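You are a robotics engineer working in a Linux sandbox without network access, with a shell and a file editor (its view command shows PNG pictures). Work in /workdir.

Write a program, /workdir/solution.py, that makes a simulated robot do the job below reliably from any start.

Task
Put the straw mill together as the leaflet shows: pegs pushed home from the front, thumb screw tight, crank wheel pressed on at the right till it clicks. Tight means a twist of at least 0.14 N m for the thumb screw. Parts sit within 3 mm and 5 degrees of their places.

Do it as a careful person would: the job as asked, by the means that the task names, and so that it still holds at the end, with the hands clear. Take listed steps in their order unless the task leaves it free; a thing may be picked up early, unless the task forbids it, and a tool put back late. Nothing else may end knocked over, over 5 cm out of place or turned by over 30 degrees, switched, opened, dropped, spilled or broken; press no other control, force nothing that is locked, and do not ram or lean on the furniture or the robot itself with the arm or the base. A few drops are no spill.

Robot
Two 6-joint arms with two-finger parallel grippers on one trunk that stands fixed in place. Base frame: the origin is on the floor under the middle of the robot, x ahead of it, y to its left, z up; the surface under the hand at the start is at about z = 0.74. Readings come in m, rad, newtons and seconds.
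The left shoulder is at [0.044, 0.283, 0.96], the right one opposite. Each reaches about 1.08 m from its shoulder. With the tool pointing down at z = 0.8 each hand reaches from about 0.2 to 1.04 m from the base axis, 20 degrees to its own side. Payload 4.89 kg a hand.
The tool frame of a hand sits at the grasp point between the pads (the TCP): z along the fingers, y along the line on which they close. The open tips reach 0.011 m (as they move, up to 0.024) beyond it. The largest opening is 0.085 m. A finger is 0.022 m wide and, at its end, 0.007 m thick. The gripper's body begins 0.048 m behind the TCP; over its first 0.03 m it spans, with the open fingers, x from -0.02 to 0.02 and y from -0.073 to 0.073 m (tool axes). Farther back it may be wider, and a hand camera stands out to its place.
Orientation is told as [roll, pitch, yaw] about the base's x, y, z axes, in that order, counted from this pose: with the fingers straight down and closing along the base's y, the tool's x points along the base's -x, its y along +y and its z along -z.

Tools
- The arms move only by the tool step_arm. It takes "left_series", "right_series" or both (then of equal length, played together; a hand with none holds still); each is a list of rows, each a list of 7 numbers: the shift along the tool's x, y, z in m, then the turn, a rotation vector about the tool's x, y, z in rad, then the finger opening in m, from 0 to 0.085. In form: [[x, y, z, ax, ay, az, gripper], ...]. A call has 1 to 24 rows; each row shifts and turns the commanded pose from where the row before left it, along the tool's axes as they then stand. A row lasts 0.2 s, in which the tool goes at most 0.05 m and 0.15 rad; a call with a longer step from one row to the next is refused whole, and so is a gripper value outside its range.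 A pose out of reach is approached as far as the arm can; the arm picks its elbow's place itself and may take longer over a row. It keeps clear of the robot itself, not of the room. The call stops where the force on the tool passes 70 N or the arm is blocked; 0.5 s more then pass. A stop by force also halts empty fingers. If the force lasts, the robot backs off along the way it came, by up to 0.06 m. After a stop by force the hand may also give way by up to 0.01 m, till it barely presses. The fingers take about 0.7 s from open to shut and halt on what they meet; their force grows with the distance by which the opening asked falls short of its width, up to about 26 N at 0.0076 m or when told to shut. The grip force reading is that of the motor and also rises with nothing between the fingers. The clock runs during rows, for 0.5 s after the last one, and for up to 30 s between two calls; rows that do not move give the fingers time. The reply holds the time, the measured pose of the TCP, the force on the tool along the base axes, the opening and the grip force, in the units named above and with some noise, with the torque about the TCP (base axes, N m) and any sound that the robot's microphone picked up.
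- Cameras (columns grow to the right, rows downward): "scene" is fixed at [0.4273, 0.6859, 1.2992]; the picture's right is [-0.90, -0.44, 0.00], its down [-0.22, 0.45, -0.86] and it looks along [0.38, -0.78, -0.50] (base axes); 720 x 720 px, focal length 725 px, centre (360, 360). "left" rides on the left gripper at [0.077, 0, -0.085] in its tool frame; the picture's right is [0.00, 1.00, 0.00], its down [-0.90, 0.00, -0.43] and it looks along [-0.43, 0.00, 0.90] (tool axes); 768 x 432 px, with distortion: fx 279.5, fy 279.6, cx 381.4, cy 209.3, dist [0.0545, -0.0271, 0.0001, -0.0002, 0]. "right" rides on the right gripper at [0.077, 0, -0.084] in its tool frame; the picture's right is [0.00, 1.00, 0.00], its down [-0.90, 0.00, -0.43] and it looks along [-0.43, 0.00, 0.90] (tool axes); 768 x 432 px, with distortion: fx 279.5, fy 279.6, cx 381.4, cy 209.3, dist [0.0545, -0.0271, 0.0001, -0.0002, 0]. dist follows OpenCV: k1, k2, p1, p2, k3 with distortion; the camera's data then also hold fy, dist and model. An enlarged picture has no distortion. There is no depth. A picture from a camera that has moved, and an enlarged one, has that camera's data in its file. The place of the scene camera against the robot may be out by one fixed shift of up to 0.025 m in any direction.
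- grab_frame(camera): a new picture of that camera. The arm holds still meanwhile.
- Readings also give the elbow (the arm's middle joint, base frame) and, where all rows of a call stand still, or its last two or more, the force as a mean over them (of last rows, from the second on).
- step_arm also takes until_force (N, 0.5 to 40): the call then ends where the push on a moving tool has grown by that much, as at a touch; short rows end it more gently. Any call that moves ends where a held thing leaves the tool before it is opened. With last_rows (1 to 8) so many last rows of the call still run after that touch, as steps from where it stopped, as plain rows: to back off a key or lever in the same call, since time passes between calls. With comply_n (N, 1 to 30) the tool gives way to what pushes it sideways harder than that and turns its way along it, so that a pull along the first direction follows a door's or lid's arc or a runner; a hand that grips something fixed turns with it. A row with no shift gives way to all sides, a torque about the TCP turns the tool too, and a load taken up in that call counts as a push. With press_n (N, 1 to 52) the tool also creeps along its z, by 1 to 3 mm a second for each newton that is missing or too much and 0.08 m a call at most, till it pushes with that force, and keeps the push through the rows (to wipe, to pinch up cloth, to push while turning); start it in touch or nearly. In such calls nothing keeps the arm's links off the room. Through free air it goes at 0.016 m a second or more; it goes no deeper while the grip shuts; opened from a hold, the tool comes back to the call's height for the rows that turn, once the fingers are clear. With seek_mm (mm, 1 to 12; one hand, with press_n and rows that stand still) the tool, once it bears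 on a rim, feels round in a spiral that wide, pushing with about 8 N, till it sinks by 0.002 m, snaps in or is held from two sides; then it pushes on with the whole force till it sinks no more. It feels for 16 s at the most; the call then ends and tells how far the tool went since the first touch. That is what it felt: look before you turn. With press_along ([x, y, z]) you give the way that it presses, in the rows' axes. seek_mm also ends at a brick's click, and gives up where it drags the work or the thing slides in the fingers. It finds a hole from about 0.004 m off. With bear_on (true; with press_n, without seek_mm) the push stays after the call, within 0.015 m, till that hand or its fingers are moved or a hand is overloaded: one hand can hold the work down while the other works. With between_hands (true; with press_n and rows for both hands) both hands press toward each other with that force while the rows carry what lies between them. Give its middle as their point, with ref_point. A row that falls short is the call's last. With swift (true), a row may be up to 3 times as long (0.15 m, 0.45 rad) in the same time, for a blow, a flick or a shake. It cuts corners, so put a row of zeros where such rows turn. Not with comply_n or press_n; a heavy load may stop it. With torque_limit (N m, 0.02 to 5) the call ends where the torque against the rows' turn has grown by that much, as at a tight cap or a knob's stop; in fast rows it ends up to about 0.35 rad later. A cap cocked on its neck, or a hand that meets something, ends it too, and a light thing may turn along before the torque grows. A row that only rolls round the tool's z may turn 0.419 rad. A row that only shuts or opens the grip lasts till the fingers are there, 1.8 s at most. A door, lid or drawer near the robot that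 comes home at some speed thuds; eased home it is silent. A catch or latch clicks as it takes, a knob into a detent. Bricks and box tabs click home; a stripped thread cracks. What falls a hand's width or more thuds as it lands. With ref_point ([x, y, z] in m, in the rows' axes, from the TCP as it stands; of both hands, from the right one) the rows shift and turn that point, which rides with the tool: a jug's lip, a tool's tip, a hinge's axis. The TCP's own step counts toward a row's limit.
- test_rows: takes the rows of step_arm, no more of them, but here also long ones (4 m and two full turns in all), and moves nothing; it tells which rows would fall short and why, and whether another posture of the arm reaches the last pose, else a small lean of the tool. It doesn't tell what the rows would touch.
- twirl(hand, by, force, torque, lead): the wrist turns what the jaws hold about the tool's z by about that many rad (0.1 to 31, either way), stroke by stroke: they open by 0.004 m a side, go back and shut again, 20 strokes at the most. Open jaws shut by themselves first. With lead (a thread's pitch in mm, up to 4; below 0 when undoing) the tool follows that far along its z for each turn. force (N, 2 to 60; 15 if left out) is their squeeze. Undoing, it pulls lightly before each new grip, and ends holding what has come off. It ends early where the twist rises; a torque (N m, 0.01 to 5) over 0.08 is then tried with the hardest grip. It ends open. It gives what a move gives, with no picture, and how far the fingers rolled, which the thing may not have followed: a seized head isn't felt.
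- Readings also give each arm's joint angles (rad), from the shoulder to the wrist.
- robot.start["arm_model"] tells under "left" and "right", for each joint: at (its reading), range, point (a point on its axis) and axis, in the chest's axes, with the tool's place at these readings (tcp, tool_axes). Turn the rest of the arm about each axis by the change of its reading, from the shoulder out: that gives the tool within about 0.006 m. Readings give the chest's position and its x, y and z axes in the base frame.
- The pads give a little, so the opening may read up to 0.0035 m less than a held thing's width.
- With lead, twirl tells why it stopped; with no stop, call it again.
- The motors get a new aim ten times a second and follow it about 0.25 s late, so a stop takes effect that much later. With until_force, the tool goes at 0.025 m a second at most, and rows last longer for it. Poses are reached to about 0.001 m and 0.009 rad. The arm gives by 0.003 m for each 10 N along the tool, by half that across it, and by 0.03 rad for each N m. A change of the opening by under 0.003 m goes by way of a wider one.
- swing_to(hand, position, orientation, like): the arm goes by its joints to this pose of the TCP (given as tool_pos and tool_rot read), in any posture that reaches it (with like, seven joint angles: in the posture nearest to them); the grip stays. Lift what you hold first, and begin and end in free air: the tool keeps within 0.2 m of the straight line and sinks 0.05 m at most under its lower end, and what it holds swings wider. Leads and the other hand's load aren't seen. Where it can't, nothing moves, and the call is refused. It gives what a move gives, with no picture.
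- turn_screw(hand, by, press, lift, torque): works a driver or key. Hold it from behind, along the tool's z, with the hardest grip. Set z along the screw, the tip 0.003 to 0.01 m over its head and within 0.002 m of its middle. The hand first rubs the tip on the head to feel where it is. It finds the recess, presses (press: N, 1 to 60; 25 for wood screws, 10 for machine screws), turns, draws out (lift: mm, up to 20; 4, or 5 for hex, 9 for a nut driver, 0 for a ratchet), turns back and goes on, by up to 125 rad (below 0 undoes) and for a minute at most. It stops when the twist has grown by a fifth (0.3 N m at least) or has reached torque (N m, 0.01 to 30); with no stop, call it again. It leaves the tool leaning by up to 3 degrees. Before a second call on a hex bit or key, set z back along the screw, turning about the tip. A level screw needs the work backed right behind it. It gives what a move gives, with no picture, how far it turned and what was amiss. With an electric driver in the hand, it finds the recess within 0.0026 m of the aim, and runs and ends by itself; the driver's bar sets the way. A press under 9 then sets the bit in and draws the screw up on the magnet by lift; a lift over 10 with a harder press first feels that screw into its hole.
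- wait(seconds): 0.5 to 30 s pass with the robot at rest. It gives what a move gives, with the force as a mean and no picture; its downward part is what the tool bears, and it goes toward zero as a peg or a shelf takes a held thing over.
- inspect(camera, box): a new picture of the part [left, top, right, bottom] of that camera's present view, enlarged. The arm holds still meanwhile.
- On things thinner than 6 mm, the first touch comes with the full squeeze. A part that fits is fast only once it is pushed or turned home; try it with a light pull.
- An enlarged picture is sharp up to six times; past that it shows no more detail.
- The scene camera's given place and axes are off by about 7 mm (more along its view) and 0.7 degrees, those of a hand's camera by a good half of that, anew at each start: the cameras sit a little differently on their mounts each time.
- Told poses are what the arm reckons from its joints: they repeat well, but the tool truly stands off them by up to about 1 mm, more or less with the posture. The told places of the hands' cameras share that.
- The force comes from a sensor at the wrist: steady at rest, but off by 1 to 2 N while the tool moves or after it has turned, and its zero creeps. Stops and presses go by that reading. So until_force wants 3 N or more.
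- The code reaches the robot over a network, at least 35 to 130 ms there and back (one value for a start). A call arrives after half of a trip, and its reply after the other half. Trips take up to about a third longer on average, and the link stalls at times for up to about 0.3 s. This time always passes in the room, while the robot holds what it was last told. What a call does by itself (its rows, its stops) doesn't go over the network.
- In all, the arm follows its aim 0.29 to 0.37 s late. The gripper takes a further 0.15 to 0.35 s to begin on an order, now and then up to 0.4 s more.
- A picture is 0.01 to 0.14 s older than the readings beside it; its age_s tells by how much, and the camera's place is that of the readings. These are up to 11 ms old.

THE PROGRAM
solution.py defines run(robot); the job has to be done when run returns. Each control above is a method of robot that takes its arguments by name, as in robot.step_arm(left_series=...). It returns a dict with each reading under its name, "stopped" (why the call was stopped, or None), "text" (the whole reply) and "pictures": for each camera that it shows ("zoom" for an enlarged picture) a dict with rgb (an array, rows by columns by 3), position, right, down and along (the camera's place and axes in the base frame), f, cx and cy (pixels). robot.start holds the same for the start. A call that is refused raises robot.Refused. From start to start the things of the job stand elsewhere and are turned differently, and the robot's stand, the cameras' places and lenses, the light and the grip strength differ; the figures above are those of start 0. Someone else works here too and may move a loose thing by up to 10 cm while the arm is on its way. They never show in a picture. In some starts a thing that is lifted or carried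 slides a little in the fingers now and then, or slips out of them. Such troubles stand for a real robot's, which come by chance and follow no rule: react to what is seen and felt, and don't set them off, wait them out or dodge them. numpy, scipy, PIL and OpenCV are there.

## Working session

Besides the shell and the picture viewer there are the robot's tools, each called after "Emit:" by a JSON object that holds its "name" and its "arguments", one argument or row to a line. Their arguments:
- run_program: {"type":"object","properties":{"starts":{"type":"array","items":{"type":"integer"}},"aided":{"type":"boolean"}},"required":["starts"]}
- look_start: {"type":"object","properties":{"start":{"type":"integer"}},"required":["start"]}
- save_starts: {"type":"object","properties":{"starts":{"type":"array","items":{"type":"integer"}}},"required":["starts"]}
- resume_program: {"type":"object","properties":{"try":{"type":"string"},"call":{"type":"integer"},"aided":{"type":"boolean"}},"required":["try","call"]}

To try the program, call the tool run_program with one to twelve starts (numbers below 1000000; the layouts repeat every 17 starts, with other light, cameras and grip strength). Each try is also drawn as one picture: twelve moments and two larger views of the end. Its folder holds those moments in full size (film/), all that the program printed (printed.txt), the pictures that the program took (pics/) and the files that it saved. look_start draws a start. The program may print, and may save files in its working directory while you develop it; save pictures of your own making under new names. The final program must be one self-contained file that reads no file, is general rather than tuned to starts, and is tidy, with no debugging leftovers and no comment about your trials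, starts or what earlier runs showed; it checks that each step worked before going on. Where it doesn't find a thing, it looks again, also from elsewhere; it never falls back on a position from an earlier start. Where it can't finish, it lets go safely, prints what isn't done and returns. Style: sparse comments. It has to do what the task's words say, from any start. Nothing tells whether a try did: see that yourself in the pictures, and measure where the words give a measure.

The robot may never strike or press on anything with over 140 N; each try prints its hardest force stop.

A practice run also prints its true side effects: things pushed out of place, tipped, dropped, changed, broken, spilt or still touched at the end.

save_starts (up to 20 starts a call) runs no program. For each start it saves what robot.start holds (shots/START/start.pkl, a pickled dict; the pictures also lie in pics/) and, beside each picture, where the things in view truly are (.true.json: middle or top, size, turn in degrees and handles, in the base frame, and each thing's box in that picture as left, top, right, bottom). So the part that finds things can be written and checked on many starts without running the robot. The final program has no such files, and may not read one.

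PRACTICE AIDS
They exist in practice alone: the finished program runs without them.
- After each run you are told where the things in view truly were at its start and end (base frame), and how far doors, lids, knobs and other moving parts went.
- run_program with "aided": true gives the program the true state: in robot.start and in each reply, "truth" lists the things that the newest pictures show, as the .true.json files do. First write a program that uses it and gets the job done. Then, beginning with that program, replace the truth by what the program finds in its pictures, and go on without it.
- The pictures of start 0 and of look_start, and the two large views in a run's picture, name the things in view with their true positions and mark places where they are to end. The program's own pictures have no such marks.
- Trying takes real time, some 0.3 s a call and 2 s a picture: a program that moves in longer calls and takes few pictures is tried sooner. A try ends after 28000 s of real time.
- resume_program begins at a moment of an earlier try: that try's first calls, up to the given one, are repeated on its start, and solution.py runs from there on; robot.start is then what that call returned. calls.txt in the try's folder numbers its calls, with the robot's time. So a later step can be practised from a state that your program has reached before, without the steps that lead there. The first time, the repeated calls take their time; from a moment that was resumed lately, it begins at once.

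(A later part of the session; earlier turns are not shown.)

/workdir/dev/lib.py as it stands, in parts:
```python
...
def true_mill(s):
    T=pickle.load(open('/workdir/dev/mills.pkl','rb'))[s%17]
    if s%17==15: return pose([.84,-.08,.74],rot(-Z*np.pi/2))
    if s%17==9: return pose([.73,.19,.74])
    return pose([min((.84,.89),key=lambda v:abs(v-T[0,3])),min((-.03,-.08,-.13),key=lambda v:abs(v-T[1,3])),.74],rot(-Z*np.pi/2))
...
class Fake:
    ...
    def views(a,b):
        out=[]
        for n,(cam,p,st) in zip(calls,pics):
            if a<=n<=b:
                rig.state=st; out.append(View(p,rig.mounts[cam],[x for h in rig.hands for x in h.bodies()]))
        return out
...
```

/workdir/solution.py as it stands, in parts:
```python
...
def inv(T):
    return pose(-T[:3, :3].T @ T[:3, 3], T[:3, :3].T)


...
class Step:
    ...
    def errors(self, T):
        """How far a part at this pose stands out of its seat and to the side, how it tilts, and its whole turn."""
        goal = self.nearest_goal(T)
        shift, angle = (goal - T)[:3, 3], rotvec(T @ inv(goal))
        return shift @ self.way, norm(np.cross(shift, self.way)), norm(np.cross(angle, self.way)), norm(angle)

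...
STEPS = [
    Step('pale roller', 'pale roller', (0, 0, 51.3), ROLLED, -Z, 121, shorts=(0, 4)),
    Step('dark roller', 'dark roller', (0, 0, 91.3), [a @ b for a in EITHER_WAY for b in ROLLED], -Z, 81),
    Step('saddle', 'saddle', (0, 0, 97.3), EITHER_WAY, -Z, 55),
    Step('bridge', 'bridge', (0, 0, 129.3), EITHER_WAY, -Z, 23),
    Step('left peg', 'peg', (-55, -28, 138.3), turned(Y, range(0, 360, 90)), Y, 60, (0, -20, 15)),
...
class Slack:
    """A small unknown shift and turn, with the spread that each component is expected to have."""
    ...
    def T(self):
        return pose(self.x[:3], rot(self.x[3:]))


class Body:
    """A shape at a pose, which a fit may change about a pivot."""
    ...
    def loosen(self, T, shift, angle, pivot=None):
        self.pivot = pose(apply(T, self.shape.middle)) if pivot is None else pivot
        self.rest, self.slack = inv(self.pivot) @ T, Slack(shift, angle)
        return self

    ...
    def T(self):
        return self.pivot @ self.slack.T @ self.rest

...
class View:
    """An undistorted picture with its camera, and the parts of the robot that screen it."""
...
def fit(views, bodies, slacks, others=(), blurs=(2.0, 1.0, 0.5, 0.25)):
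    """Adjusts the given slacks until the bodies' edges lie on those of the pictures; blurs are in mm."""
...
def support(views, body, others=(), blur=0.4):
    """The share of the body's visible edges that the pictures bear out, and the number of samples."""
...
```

View /workdir/runs/043_start168/film.png

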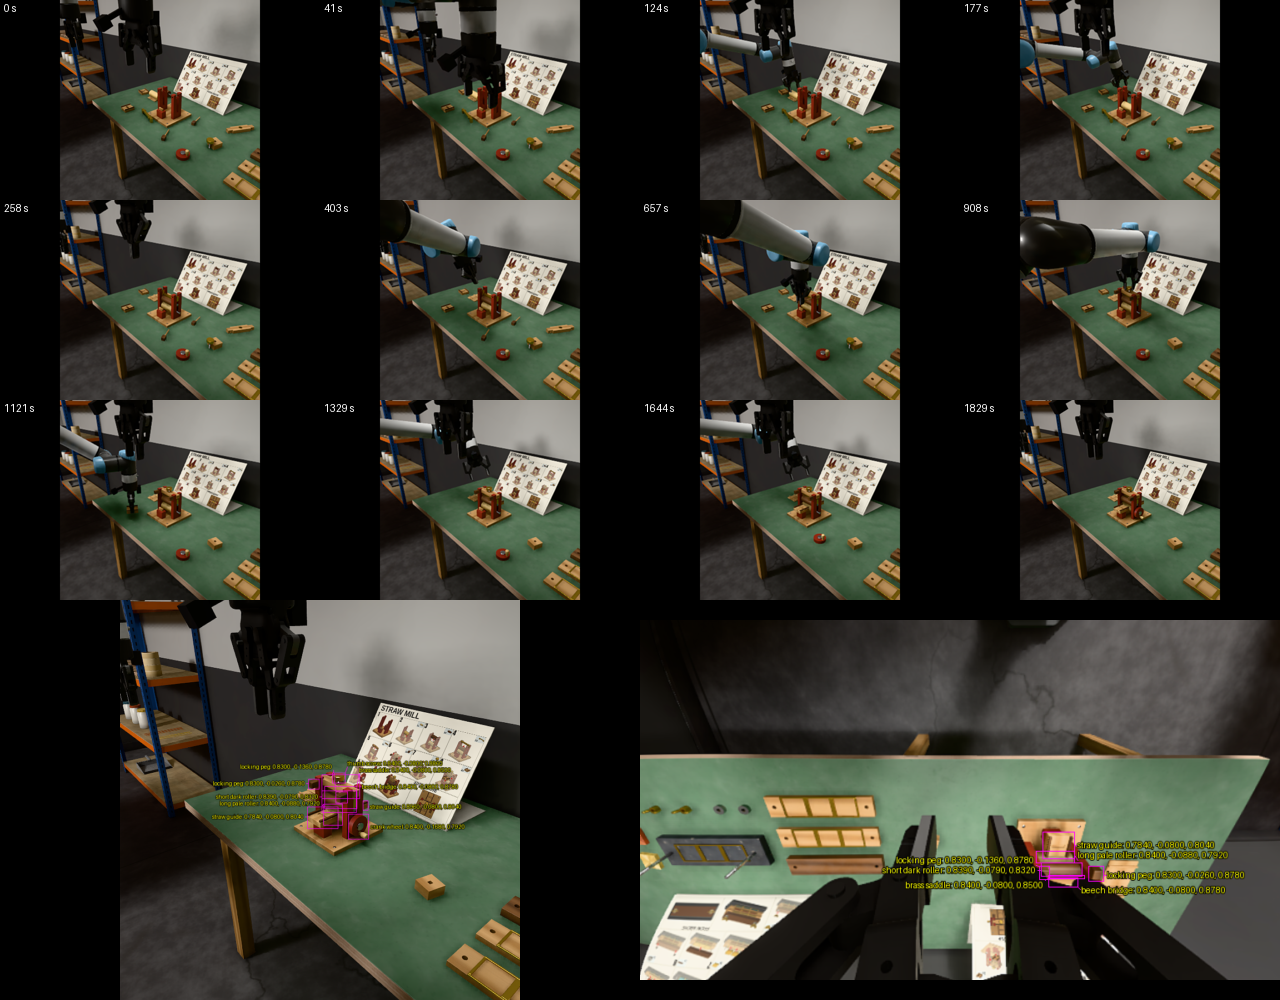

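```bash
sort -k2 -n -r /tmp/rss.txt | head -3; awk 'NR%40==0' /tmp/rss.txt | head -20; cat /workdir/runs/043_start168/printed.txt
```

```text
16:25:18 2141 20 16 271 16 272 16 272 16 274 16 249 16 254 16 255 16 246
16:25:34 2138 20 16 271 16 281 16 233 16 241 16 268 16 268 16 267 16 254
16:25:13 2119 20 16 267 16 272 16 272 16 274 16 248 16 250 16 250 16 246
16:25:18 2141 20 16 271 16 272 16 272 16 274 16 249 16 254 16 255 16 246
16:28:41 1714 20 17 342 16 154 16 234 16 162 16 170 16 270 16 161 16 171
16:32:02 1811 20 17 326 16 174 16 275 16 162 16 170 16 271 16 161 16 171
16:35:22 1694 20 17 184 16 174 16 275 16 162 16 170 16 271 16 191 16 199
16:38:43 1854 20 17 184 16 202 16 275 16 191 16 377 16 212 16 191 16 150
16:42:04 1664 20 17 184 16 168 16 276 16 211 16 322 16 213 16 168 16
16:45:26 1358 20 17 356 16 355 16 380
16:48:47 743 20 17 379 17
16:52:08 740 20 17 386
16:55:29 647 20 17 300
16:58:49 740 20 17 417
saddle: the saddle slipped out of the fingers
saddle: the saddle slipped out of the fingers
thumb screw: tight at 0.35 N m
back guide: the guide slipped out of the fingers
front guide: the guide is not where it was
front guide: the guide is not where it was
crank wheel: the wheel slipped out of the fingers
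The straw mill is put together.
```

Emit:
{"name": "run_program", "arguments": {
  "starts": [172,173,174,175,176,177,178,179,180]
}}

```text
start 172: the program ran to its end; ended at 904 s after 413 calls; force stops 0; side effects: none; picture: runs/044_start172/film.png
truly, at the start (base frame, m): long pale roller middle [0.824, 0.19, 0.765], turned 78.0 degrees; short dark roller middle [0.904, 0.175, 0.765], turned 68.0 degrees; brass saddle middle [0.69, 0.048, 0.753], turned 2.0 degrees; beech bridge middle [0.681, -0.484, 0.749], turned 179.0 degrees; locking peg middle [0.879, -0.239, 0.749], turned 84.0 degrees; straw guide middle [0.713, 0.222, 0.75], turned -73.0 degrees; locking peg middle [0.697, -0.301, 0.749], turned -63.0 degrees; straw guide middle [0.854, 0.34, 0.75], turned -15.0 degrees; thumb screw middle [0.804, -0.36, 0.766], turned -150.0 degrees; crank wheel middle [0.718, -0.41, 0.76], turned -75.0 degrees; screw block middle [0.804, -0.36, 0.752], turned -60.0 degrees
truly, at the end (base frame, m): long pale roller middle [0.84, -0.088, 0.792], turned 0.0 degrees; short dark roller middle [0.84, -0.08, 0.832], turned -1.0 degrees; brass saddle middle [0.84, -0.081, 0.85], turned -90.0 degrees; beech bridge middle [0.84, -0.08, 0.878], turned 90.0 degrees; locking peg middle [0.83, -0.136, 0.878], turned -90.0 degrees; straw guide middle [0.896, -0.08, 0.804], turned -90.0 degrees; locking peg middle [0.83, -0.026, 0.878], turned -90.0 degrees; straw guide middle [0.784, -0.081, 0.804], turned 90.0 degrees; thumb screw middle [0.84, -0.08, 0.886], turned 116.0 degrees; crank wheel middle [0.84, -0.168, 0.792], turned 1.0 degrees
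thumb screw: tight at 0.30 N m
The straw mill is put together.

start 173: the program ran to its end; ended at 948 s after 431 calls; force stops 0; side effects: none; picture: runs/044_start173/film.png
truly, at the start (base frame, m): long pale roller middle [0.885, 0.122, 0.765], turned 110.0 degrees; short dark roller middle [0.96, 0.151, 0.765], turned 100.0 degrees; brass saddle middle [0.765, -0.047, 0.753], turned 60.0 degrees; beech bridge middle [1.086, -0.463, 0.749], turned 138.0 degrees; locking peg middle [0.78, -0.281, 0.749], turned 100.0 degrees; straw guide middle [0.723, 0.09, 0.75], turned 179.0 degrees; locking peg middle [0.966, -0.372, 0.749], turned -87.0 degrees; straw guide middle [0.954, 0.288, 0.75], turned 41.0 degrees; thumb screw middle [0.92, -0.301, 0.762], turned 100.0 degrees; crank wheel middle [0.797, -0.421, 0.76], turned -93.0 degrees
truly, at the end (base frame, m): long pale roller middle [0.89, -0.138, 0.792], turned -180.0 degrees; short dark roller middle [0.891, -0.129, 0.832], turned 180.0 degrees; brass saddle middle [0.89, -0.13, 0.85], turned -90.0 degrees; beech bridge middle [0.89, -0.131, 0.878], turned -90.0 degrees; locking peg middle [0.88, -0.186, 0.878], turned -90.0 degrees; straw guide middle [0.946, -0.13, 0.804], turned 90.0 degrees; locking peg middle [0.88, -0.076, 0.878], turned -90.0 degrees; straw guide middle [0.834, -0.13, 0.804], turned 90.0 degrees; thumb screw middle [0.89, -0.131, 0.886], turned 31.0 degrees; crank wheel middle [0.89, -0.218, 0.792], turned 0.0 degrees
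thumb screw: tight at 0.34 N m
The straw mill is put together.

start 174: the program ran to its end; ended at 1016 s after 455 calls; force stops 0; side effects: none; picture: runs/044_start174/film.png
truly, at the start (base frame, m): long pale roller middle [0.935, 0.153, 0.765], turned 62.0 degrees; short dark roller middle [1.006, 0.117, 0.765], turned 52.0 degrees; brass saddle middle [0.798, 0.093, 0.753], turned -36.0 degrees; beech bridge middle [0.721, -0.126, 0.749], turned 123.0 degrees; locking peg middle [0.772, -0.238, 0.749], turned -75.0 degrees; straw guide middle [0.773, 0.236, 0.75], turned 25.0 degrees; locking peg middle [0.945, -0.223, 0.749], turned -88.0 degrees; straw guide middle [0.878, 0.329, 0.75], turned -2.0 degrees; thumb screw middle [0.883, -0.425, 0.766], turned -165.0 degrees; crank wheel middle [0.791, -0.463, 0.76], turned -41.0 degrees
truly, at the end (base frame, m): long pale roller middle [0.89, -0.088, 0.792], turned -180.0 degrees; short dark roller middle [0.89, -0.079, 0.832], turned 0.0 degrees; brass saddle middle [0.89, -0.08, 0.85], turned 90.0 degrees; beech bridge middle [0.89, -0.08, 0.878], turned -90.0 degrees; locking peg middle [0.88, -0.025, 0.878], turned -90.0 degrees; straw guide middle [0.946, -0.08, 0.804], turned -90.0 degrees; locking peg middle [0.88, -0.135, 0.878], turned -90.0 degrees; straw guide middle [0.834, -0.081, 0.804], turned -90.0 degrees; thumb screw middle [0.89, -0.08, 0.886], turned 110.0 degrees; crank wheel middle [0.891, -0.168, 0.792], turned 1.0 degrees
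thumb screw: tight at 0.39 N m
The straw mill is put together.

start 175: the program ran to its end; ended at 1353 s after 564 calls; force stops 0; side effects: none; picture: runs/044_start175/film.png
truly, at the start (base frame, m): long pale roller middle [0.824, 0.12, 0.765], turned 89.0 degrees; short dark roller middle [0.904, 0.12, 0.765], turned 79.0 degrees; brass saddle middle [0.704, 0.134, 0.753], turned 27.0 degrees; beech bridge middle [0.93, -0.424, 0.749], turned 115.0 degrees; locking peg middle [0.835, -0.288, 0.749], turned 52.0 degrees; straw guide middle [1.01, 0.108, 0.75], turned -71.0 degrees; locking peg middle [0.698, -0.34, 0.749], turned -96.0 degrees; straw guide middle [0.682, 0.232, 0.75], turned 129.0 degrees; thumb screw middle [0.817, -0.417, 0.762], turned 45.0 degrees; crank wheel middle [0.712, -0.408, 0.76], turned -118.0 degrees
truly, at the end (base frame, m): long pale roller middle [0.84, -0.138, 0.792], turned -180.0 degrees; short dark roller middle [0.84, -0.129, 0.832], turned 0.0 degrees; brass saddle middle [0.84, -0.13, 0.85], turned -90.0 degrees; beech bridge middle [0.84, -0.13, 0.878], turned -90.0 degrees; locking peg middle [0.83, -0.185, 0.878], turned -90.0 degrees; straw guide middle [0.784, -0.13, 0.804], turned -90.0 degrees; locking peg middle [0.83, -0.075, 0.878], turned -90.0 degrees; straw guide middle [0.896, -0.131, 0.804], turned 90.0 degrees; thumb screw middle [0.84, -0.13, 0.886], turned -41.0 degrees; crank wheel middle [0.84, -0.218, 0.792], turned 178.0 degrees
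right peg: the peg is not where it was
thumb screw: tight at 0.35 N m
back guide: the guide slipped out of the fingers
back guide: the guide slipped out of the fingers
The straw mill is put together.

start 176: the program ran to its end; ended at 877 s after 402 calls; force stops 0; side effects: none; picture: runs/044_start176/film.png
truly, at the start (base frame, m): long pale roller middle [0.836, 0.151, 0.765], turned 79.0 degrees; short dark roller middle [0.916, 0.137, 0.765], turned 69.0 degrees; brass saddle middle [0.727, -0.028, 0.753], turned 106.0 degrees; beech bridge middle [1.06, -0.436, 0.749], turned -122.0 degrees; locking peg middle [0.726, -0.215, 0.749], turned 79.0 degrees; straw guide middle [1.05, 0.108, 0.75], turned -74.0 degrees; locking peg middle [0.749, -0.34, 0.749], turned -106.0 degrees; straw guide middle [0.71, 0.176, 0.75], turned 25.0 degrees; thumb screw middle [0.894, -0.409, 0.766], turned -175.0 degrees; crank wheel middle [0.769, -0.435, 0.76], turned -20.0 degrees; screw block middle [0.894, -0.409, 0.752], turned -85.0 degrees; beaded caul middle [0.76, -0.705, 0.747], turned -90.0 degrees
truly, at the end (base frame, m): long pale roller middle [0.89, -0.138, 0.792], turned -180.0 degrees; short dark roller middle [0.891, -0.129, 0.832], turned 0.0 degrees; brass saddle middle [0.89, -0.13, 0.85], turned -90.0 degrees; beech bridge middle [0.89, -0.13, 0.878], turned -90.0 degrees; locking peg middle [0.88, -0.186, 0.878], turned -90.0 degrees; straw guide middle [0.834, -0.13, 0.804], turned -90.0 degrees; locking peg middle [0.88, -0.075, 0.878], turned -91.0 degrees; straw guide middle [0.946, -0.13, 0.804], turned -90.0 degrees; thumb screw middle [0.89, -0.13, 0.886], turned 98.0 degrees; crank wheel middle [0.89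, -0.218, 0.792], turned 2.0 degrees
thumb screw: tight at 0.29 N m
The straw mill is put together.

start 177: the program ran to its end; ended at 1262 s after 522 calls; force stops 0; side effects: none; picture: runs/044_start177/film.png
truly, at the start (base frame, m): long pale roller middle [0.845, 0.181, 0.765], turned 115.0 degrees; short dark roller middle [0.918, 0.215, 0.765], turned 105.0 degrees; brass saddle middle [0.688, 0.106, 0.753], turned -144.0 degrees; beech bridge middle [0.655, -0.258, 0.749], turned -72.0 degrees; locking peg middle [0.846, -0.238, 0.749], turned -67.0 degrees; straw guide middle [0.814, 0.316, 0.75], turned 106.0 degrees; locking peg middle [0.859, -0.299, 0.749], turned -81.0 degrees; straw guide middle [0.965, 0.057, 0.75], turned 13.0 degrees; thumb screw middle [0.853, -0.375, 0.762], turned 138.0 degrees; crank wheel middle [0.755, -0.367, 0.76], turned -94.0 degrees; screw block middle [0.866, -0.407, 0.752], turned -101.0 degrees
truly, at the end (base frame, m): long pale roller middle [0.84, -0.088, 0.792], turned 0.0 degrees; short dark roller middle [0.839, -0.079, 0.832], turned 0.0 degrees; brass saddle middle [0.84, -0.08, 0.85], turned 90.0 degrees; beech bridge middle [0.84, -0.081, 0.878], turned 90.0 degrees; locking peg middle [0.83, -0.025, 0.878], turned -90.0 degrees; straw guide middle [0.896, -0.081, 0.804], turned -90.0 degrees; locking peg middle [0.83, -0.135, 0.878], turned 137.0 degrees; straw guide middle [0.784, -0.081, 0.804], turned 90.0 degrees; thumb screw middle [0.84, -0.081, 0.886], turned 42.0 degrees; crank wheel middle [0.84, -0.168, 0.792], turned 179.0 degrees
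saddle: the saddle slipped out of the fingers
right peg: the peg slipped out of the fingers
thumb screw: tight at 0.41 N m
front guide: the guide slipped out of the fingers
The straw mill is put together.

start 178: the program ran to its end; ended at 1061 s after 449 calls; force stops 0; side effects: none; picture: runs/044_start178/film.png
truly, at the start (base frame, m): long pale roller middle [0.78, 0.192, 0.765], turned 64.0 degrees; short dark roller middle [0.853, 0.159, 0.765], turned 55.0 degrees; brass saddle middle [0.739, 0.008, 0.753], turned 103.0 degrees; beech bridge middle [0.957, -0.228, 0.749], turned 102.0 degrees; locking peg middle [0.715, -0.104, 0.749], turned 72.0 degrees; straw guide middle [0.76, 0.337, 0.75], turned -140.0 degrees; locking peg middle [0.839, -0.172, 0.749], turned -105.0 degrees; straw guide middle [0.953, 0.27, 0.75], turned 98.0 degrees; thumb screw middle [0.9, -0.381, 0.762], turned -136.0 degrees; crank wheel middle [0.808, -0.35, 0.76], turned -66.0 degrees
truly, at the end (base frame, m): long pale roller middle [0.89, -0.038, 0.792], turned 0.0 degrees; short dark roller middle [0.889, -0.029, 0.832], turned 0.0 degrees; brass saddle middle [0.89, -0.029, 0.85], turned -90.0 degrees; beech bridge middle [0.89, -0.03, 0.878], turned -90.0 degrees; locking peg middle [0.88, -0.086, 0.878], turned -90.0 degrees; straw guide middle [0.946, -0.03, 0.804], turned 91.0 degrees; locking peg middle [0.88, 0.025, 0.878], turned -90.0 degrees; straw guide middle [0.834, -0.03, 0.804], turned 90.0 degrees; thumb screw middle [0.89, -0.03, 0.886], turned 156.0 degrees; crank wheel middle [0.89, -0.118, 0.792], turned 2.0 degrees
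thumb screw: tight at 0.42 N m
The straw mill is put together.

start 179: the program ran to its end; ended at 980 s after 451 calls; force stops 0; side effects: none; picture: runs/044_start179/film.png
truly, at the start (base frame, m): long pale roller middle [0.526, 0.131, 0.765], turned -171.0 degrees; short dark roller middle [0.511, 0.21, 0.765], turned 180.0 degrees; brass saddle middle [0.667, 0.291, 0.753], turned -179.0 degrees; beech bridge middle [0.927, 0.274, 0.749], turned -19.0 degrees; locking peg middle [0.857, 0.173, 0.749], turned -16.0 degrees; straw guide middle [0.615, 0.018, 0.75], turned -146.0 degrees; locking peg middle [0.789, 0.017, 0.749], turned 176.0 degrees; straw guide middle [0.492, 0.035, 0.75], turned 107.0 degrees; thumb screw middle [0.966, 0.19, 0.762], turned -88.0 degrees; crank wheel middle [0.924, 0.02, 0.76], turned 36.0 degrees; roller rest middle [0.514, 0.17, 0.745], turned 4.0 degrees
truly, at the end (base frame, m): long pale roller middle [0.738, 0.19, 0.792], turned 90.0 degrees; short dark roller middle [0.729, 0.191, 0.831], turned -90.0 degrees; brass saddle middle [0.73, 0.19, 0.85], turned -180.0 degrees; beech bridge middle [0.73, 0.19, 0.878], turned 0.0 degrees; locking peg middle [0.785, 0.18, 0.878], turned 0.0 degrees; straw guide middle [0.73, 0.246, 0.804], turned -180.0 degrees; locking peg middle [0.676, 0.18, 0.878], turned 0.0 degrees; straw guide middle [0.73, 0.134, 0.804], turned 180.0 degrees; thumb screw middle [0.73, 0.19, 0.886], turned -68.0 degrees; crank wheel middle [0.818, 0.19, 0.792], turned 90.0 degrees; roller rest middle [0.514, 0.171, 0.745], turned 4.0 degrees; straw mill leaflet middle [0.858, 0.498, 0.873], turned -6.0 degrees
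thumb screw: tight at 0.38 N m
The straw mill is put together.

start 180: the program ran to its end; ended at 1066 s after 484 calls; force stops 0; side effects: none; picture: runs/044_start180/film.png
truly, at the start (base frame, m): long pale roller middle [0.765, 0.111, 0.765], turned 122.0 degrees; short dark roller middle [0.832, 0.155, 0.765], turned 112.0 degrees; brass saddle middle [0.672, -0.04, 0.753], turned -34.0 degrees; beech bridge middle [0.957, -0.281, 0.749], turned -106.0 degrees; locking peg middle [0.666, -0.131, 0.749], turned 62.0 degrees; straw guide middle [0.808, 0.271, 0.75], turned -92.0 degrees; locking peg middle [0.859, -0.241, 0.749], turned -96.0 degrees; straw guide middle [0.65, 0.183, 0.75], turned 63.0 degrees; thumb screw middle [0.884, -0.4, 0.762], turned -46.0 degrees; crank wheel middle [0.679, -0.338, 0.76], turned -121.0 degrees; roller rest middle [0.796, 0.137, 0.745], turned -63.0 degrees
truly, at the end (base frame, m): long pale roller middle [0.84, -0.088, 0.792], turned 0.0 degrees; short dark roller middle [0.841, -0.079, 0.832], turned 0.0 degrees; brass saddle middle [0.84, -0.08, 0.85], turned 90.0 degrees; beech bridge middle [0.84, -0.08, 0.878], turned -90.0 degrees; locking peg middle [0.83, -0.026, 0.878], turned -90.0 degrees; straw guide middle [0.784, -0.08, 0.804], turned -90.0 degrees; locking peg middle [0.83, -0.135, 0.878], turned -90.0 degrees; straw guide middle [0.896, -0.081, 0.804], turned -90.0 degrees; thumb screw middle [0.84, -0.08, 0.886], turned 27.0 degrees; crank wheel middle [0.84, -0.168, 0.792], turned 1.0 degrees; beaded caul middle [0.71, -0.655, 0.747], turned -90.0 degrees
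thumb screw: the screw is not where it was
thumb screw: tight at 0.58 N m
The straw mill is put together.
```

```bash
cd /workdir; sed -n '455,660p' runs/043_start168/calls.txt | cut -c1-70 | paste - - - | column -t -s$'\t' | cut -c1-200
```

```text
bash: column: command not found
```

```bash
cd /workdir; cat dev/pz.py; ls runs/044_start177/pics | tail -24 | tr '\n' ' '; tail -32 runs/044_start177/calls.txt | cut -c1-120
```

```text
"""pz.py folder cols width n...: pics/NNN_zoom.png"""
import sys,cv2,numpy as np
f,cols,w=sys.argv[1],int(sys.argv[2]),int(sys.argv[3]); ims=[]
for n in map(int,sys.argv[4:]):
    i=cv2.imread(f'/workdir/runs/{f}/pics/{n:03d}_zoom.png'); i=cv2.resize(i,(w,int(i.shape[0]*w/i.shape[1])),interpolation=cv2.INTER_AREA); cv2.putText(i,str(n),(3,14),0,.5,(0,255,255),1); ims.append(i)
while len(ims)%cols: ims.append(ims[-1]*0)
rows=[]
for k in range(0,len(ims),cols):
    h=max(i.shape[0] for i in ims[k:k+cols]); rows.append(np.hstack([cv2.copyMakeBorder(i,0,h-i.shape[0],0,0,0) for i in ims[k:k+cols]]))
cv2.imwrite('/workdir/views/a.png',np.vstack(rows))
551_zoom.json 551_zoom.png 555_zoom.json 555_zoom.png 556_zoom.json 556_zoom.png 558_zoom.json 558_zoom.png 560_zoom.json 560_zoom.png 562_zoom.json 562_zoom.png 564_zoom.json 564_zoom.png 567_zoom.json 567_zoom.png 569_zoom.json 569_zoom.png 571_zoom.json 571_zoom.png 573_zoom.json 573_zoom.png 574_zoom.json 574_zoom.png 491 1202.2 s step_arm
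492 1204.1 s step_arm
493 1204.2 s inspect
494 1204.4 s inspect
495 1208.8 s step_arm
496 1210.7 s step_arm
497 1210.9 s inspect
498 1211.0 s inspect
499 1212.6 s step_arm
500 1214.4 s step_arm
501 1217.2 s step_arm
502 1217.3 s inspect
503 1217.4 s inspect
504 1221.3 s step_arm
505 1221.4 s inspect
506 1225.5 s step_arm
507 1225.7 s inspect
508 1228.0 s step_arm
509 1228.1 s inspect
510 1232.1 s step_arm
511 1232.2 s inspect
512 1236.6 s step_arm
513 1241.4 s step_arm
514 1241.5 s inspect
515 1245.7 s step_arm
516 1245.8 s inspect
517 1247.9 s step_arm
518 1248.0 s inspect
519 1252.0 s step_arm
520 1252.1 s inspect
521 1252.2 s inspect
522 1261.9 s step_arm
```

```bash
cd /workdir; python dev/pz.py 044_start177 2 768 558 560 562 569; cat runs/044_start177/pics/560_zoom.json | head -30
```

```text
{"position": [0.6642, -0.1566, 0.9775], "right": [-0.4007, 0.9162, 0.0001], "down": [0.4528, 0.1979, 0.8694], "along": [0.7965, 0.3484, -0.4942], "f": 433.0, "cx": 351.0, "cy": 317.8, "age_s": 0.036}
```

View /workdir/views/a.png

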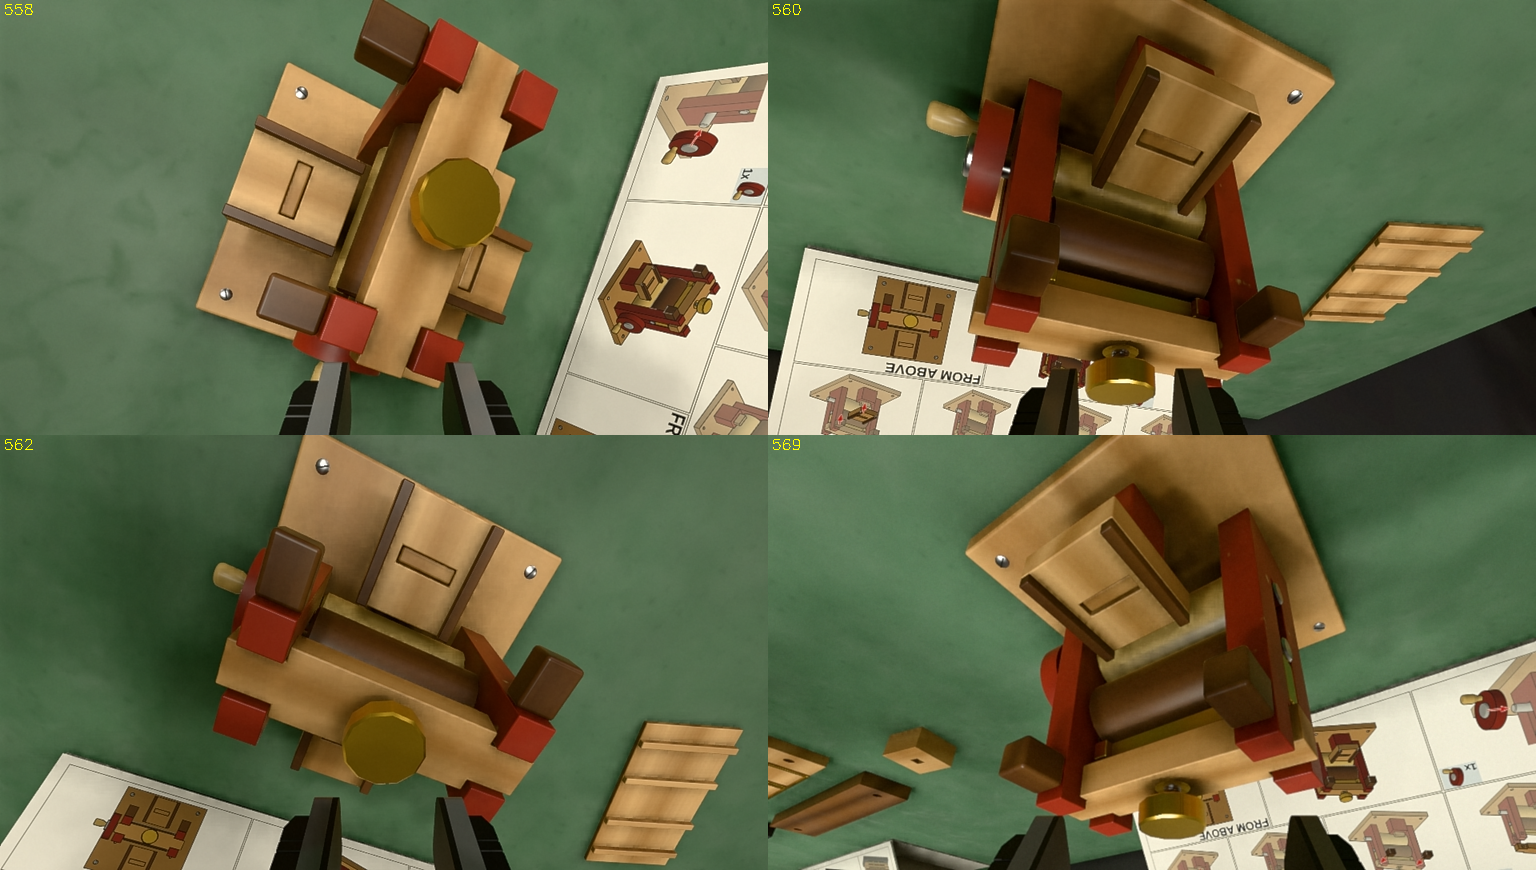

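```bash
cd /workdir/dev && export OMP_NUM_THREADS=1 && python - <<'P'
from lib import *
mounts=[Slack(.006,.01),Slack(.006,.01)]; views=[]
for n in (558,560,562,564,567,569,571,573):
    p=json.load(open(f'../runs/044_start177/pics/{n}_zoom.json')); p['rgb']=cv2.imread(f'../runs/044_start177/pics/{n}_zoom.png')[:,:,::-1]
    views.append(View(p,mounts[n>565]))
M=true_mill(177); mill=Body('mill',M).loosen(M,(.005,.005,.001),(0,0,.02))
parts={s:Body(s.kind,M@s.goals[0]) for s in STEPS if s.kind not in('screw','wheel')}
fit(views,[mill],[mill.slack]+mounts,list(parts.values()),(6,4,2.5,1.5)); fit(views,[mill],[mill.slack]+mounts+[v.slack for v in views],list(parts.values()),(1,.5,.3))
print('mill',support(views,mill,list(parts.values())))
for s,b in parts.items():
    if s.kind=='peg':
        b.loosen(mill.T@s.goals[0],.002,.1); o=[mill,*parts.values()]; fit(views,[b],[b.slack],o)
        out,aside,tilt,ang=s.errors(inv(mill.T)@b.T); print(s.name,f'out {out*1e3:.1f} mm aside {aside*1e3:.1f} mm whole turn {np.degrees(ang):.1f} deg',support(views,b,o))
P
cd /workdir; cmp solution.py final_043.py && echo "solution.py is the tested build"; grep -nE "open\(|pickle|truth|imwrite|sleep|#dbg|note\(|\.true|start [0-9]" solution.py; grep -n "#" solution.py; grep -n "print(" solution.py; cat runs/04[34]_start1*/printed.txt | sed -E 's/^[a-z ]+: the [a-z ]*(slipped|is not where|has shifted)/\1/' | grep -v "tight at" | sort | uniq -c; grep -l slipped runs/04[34]_start1*/printed.txt | wc -l; grep -h "tight at" runs/04[34]_start1*/printed.txt | sort | sed -n '1p;$p'; pkill -f "seq 1 1500"
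```

```text
mill (0.9492445219659541, 3201)
left peg out 0.1 mm aside 0.7 mm whole turn 2.2 deg (0.9161056464479946, 747)
right peg out 0.0 mm aside 0.8 mm whole turn 2.3 deg (0.9497604848575893, 709)
solution.py is the tested build
20:# ---------------------------------------------------------------- geometry
229:# ---------------------------------------------------------------- the kit, in mm
230:# The mill's axes: x to its right, y to its back, z up from the table.
297:# How each thing can lie, the usual way first.
378:# ---------------------------------------------------------------- fitting models to pictures
583:# ---------------------------------------------------------------- finding things
817:# ---------------------------------------------------------------- the arms
1042:# ---------------------------------------------------------------- moving clear of things
1156:# ---------------------------------------------------------------- choosing grips
1164:# The frames in which the fingers close along y, the width, the height of the spot gripped,
1165:# its shifts along x, the tool's leans about y, and how far the tips go past the spot.
1437:# ---------------------------------------------------------------- the bench
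1835:# ---------------------------------------------------------------- setting parts in
2011:# ---------------------------------------------------------------- the job
1991:                print(f'thumb screw: tight at {felt:.2f} N m')
2202:                print(f'{step.name}: {setback}')
2246:        print(f'Stopped: {error!r}')
2256:    print(f'Not done: {undone}.' if undone else 'The straw mill is put together.')
     17 The straw mill is put together.
      1 has shifted too far in the fingers
      4 is not where it was
     13 slipped out of the fingers
5
thumb screw: tight at 0.21 N m
thumb screw: tight at 0.58 N m
```

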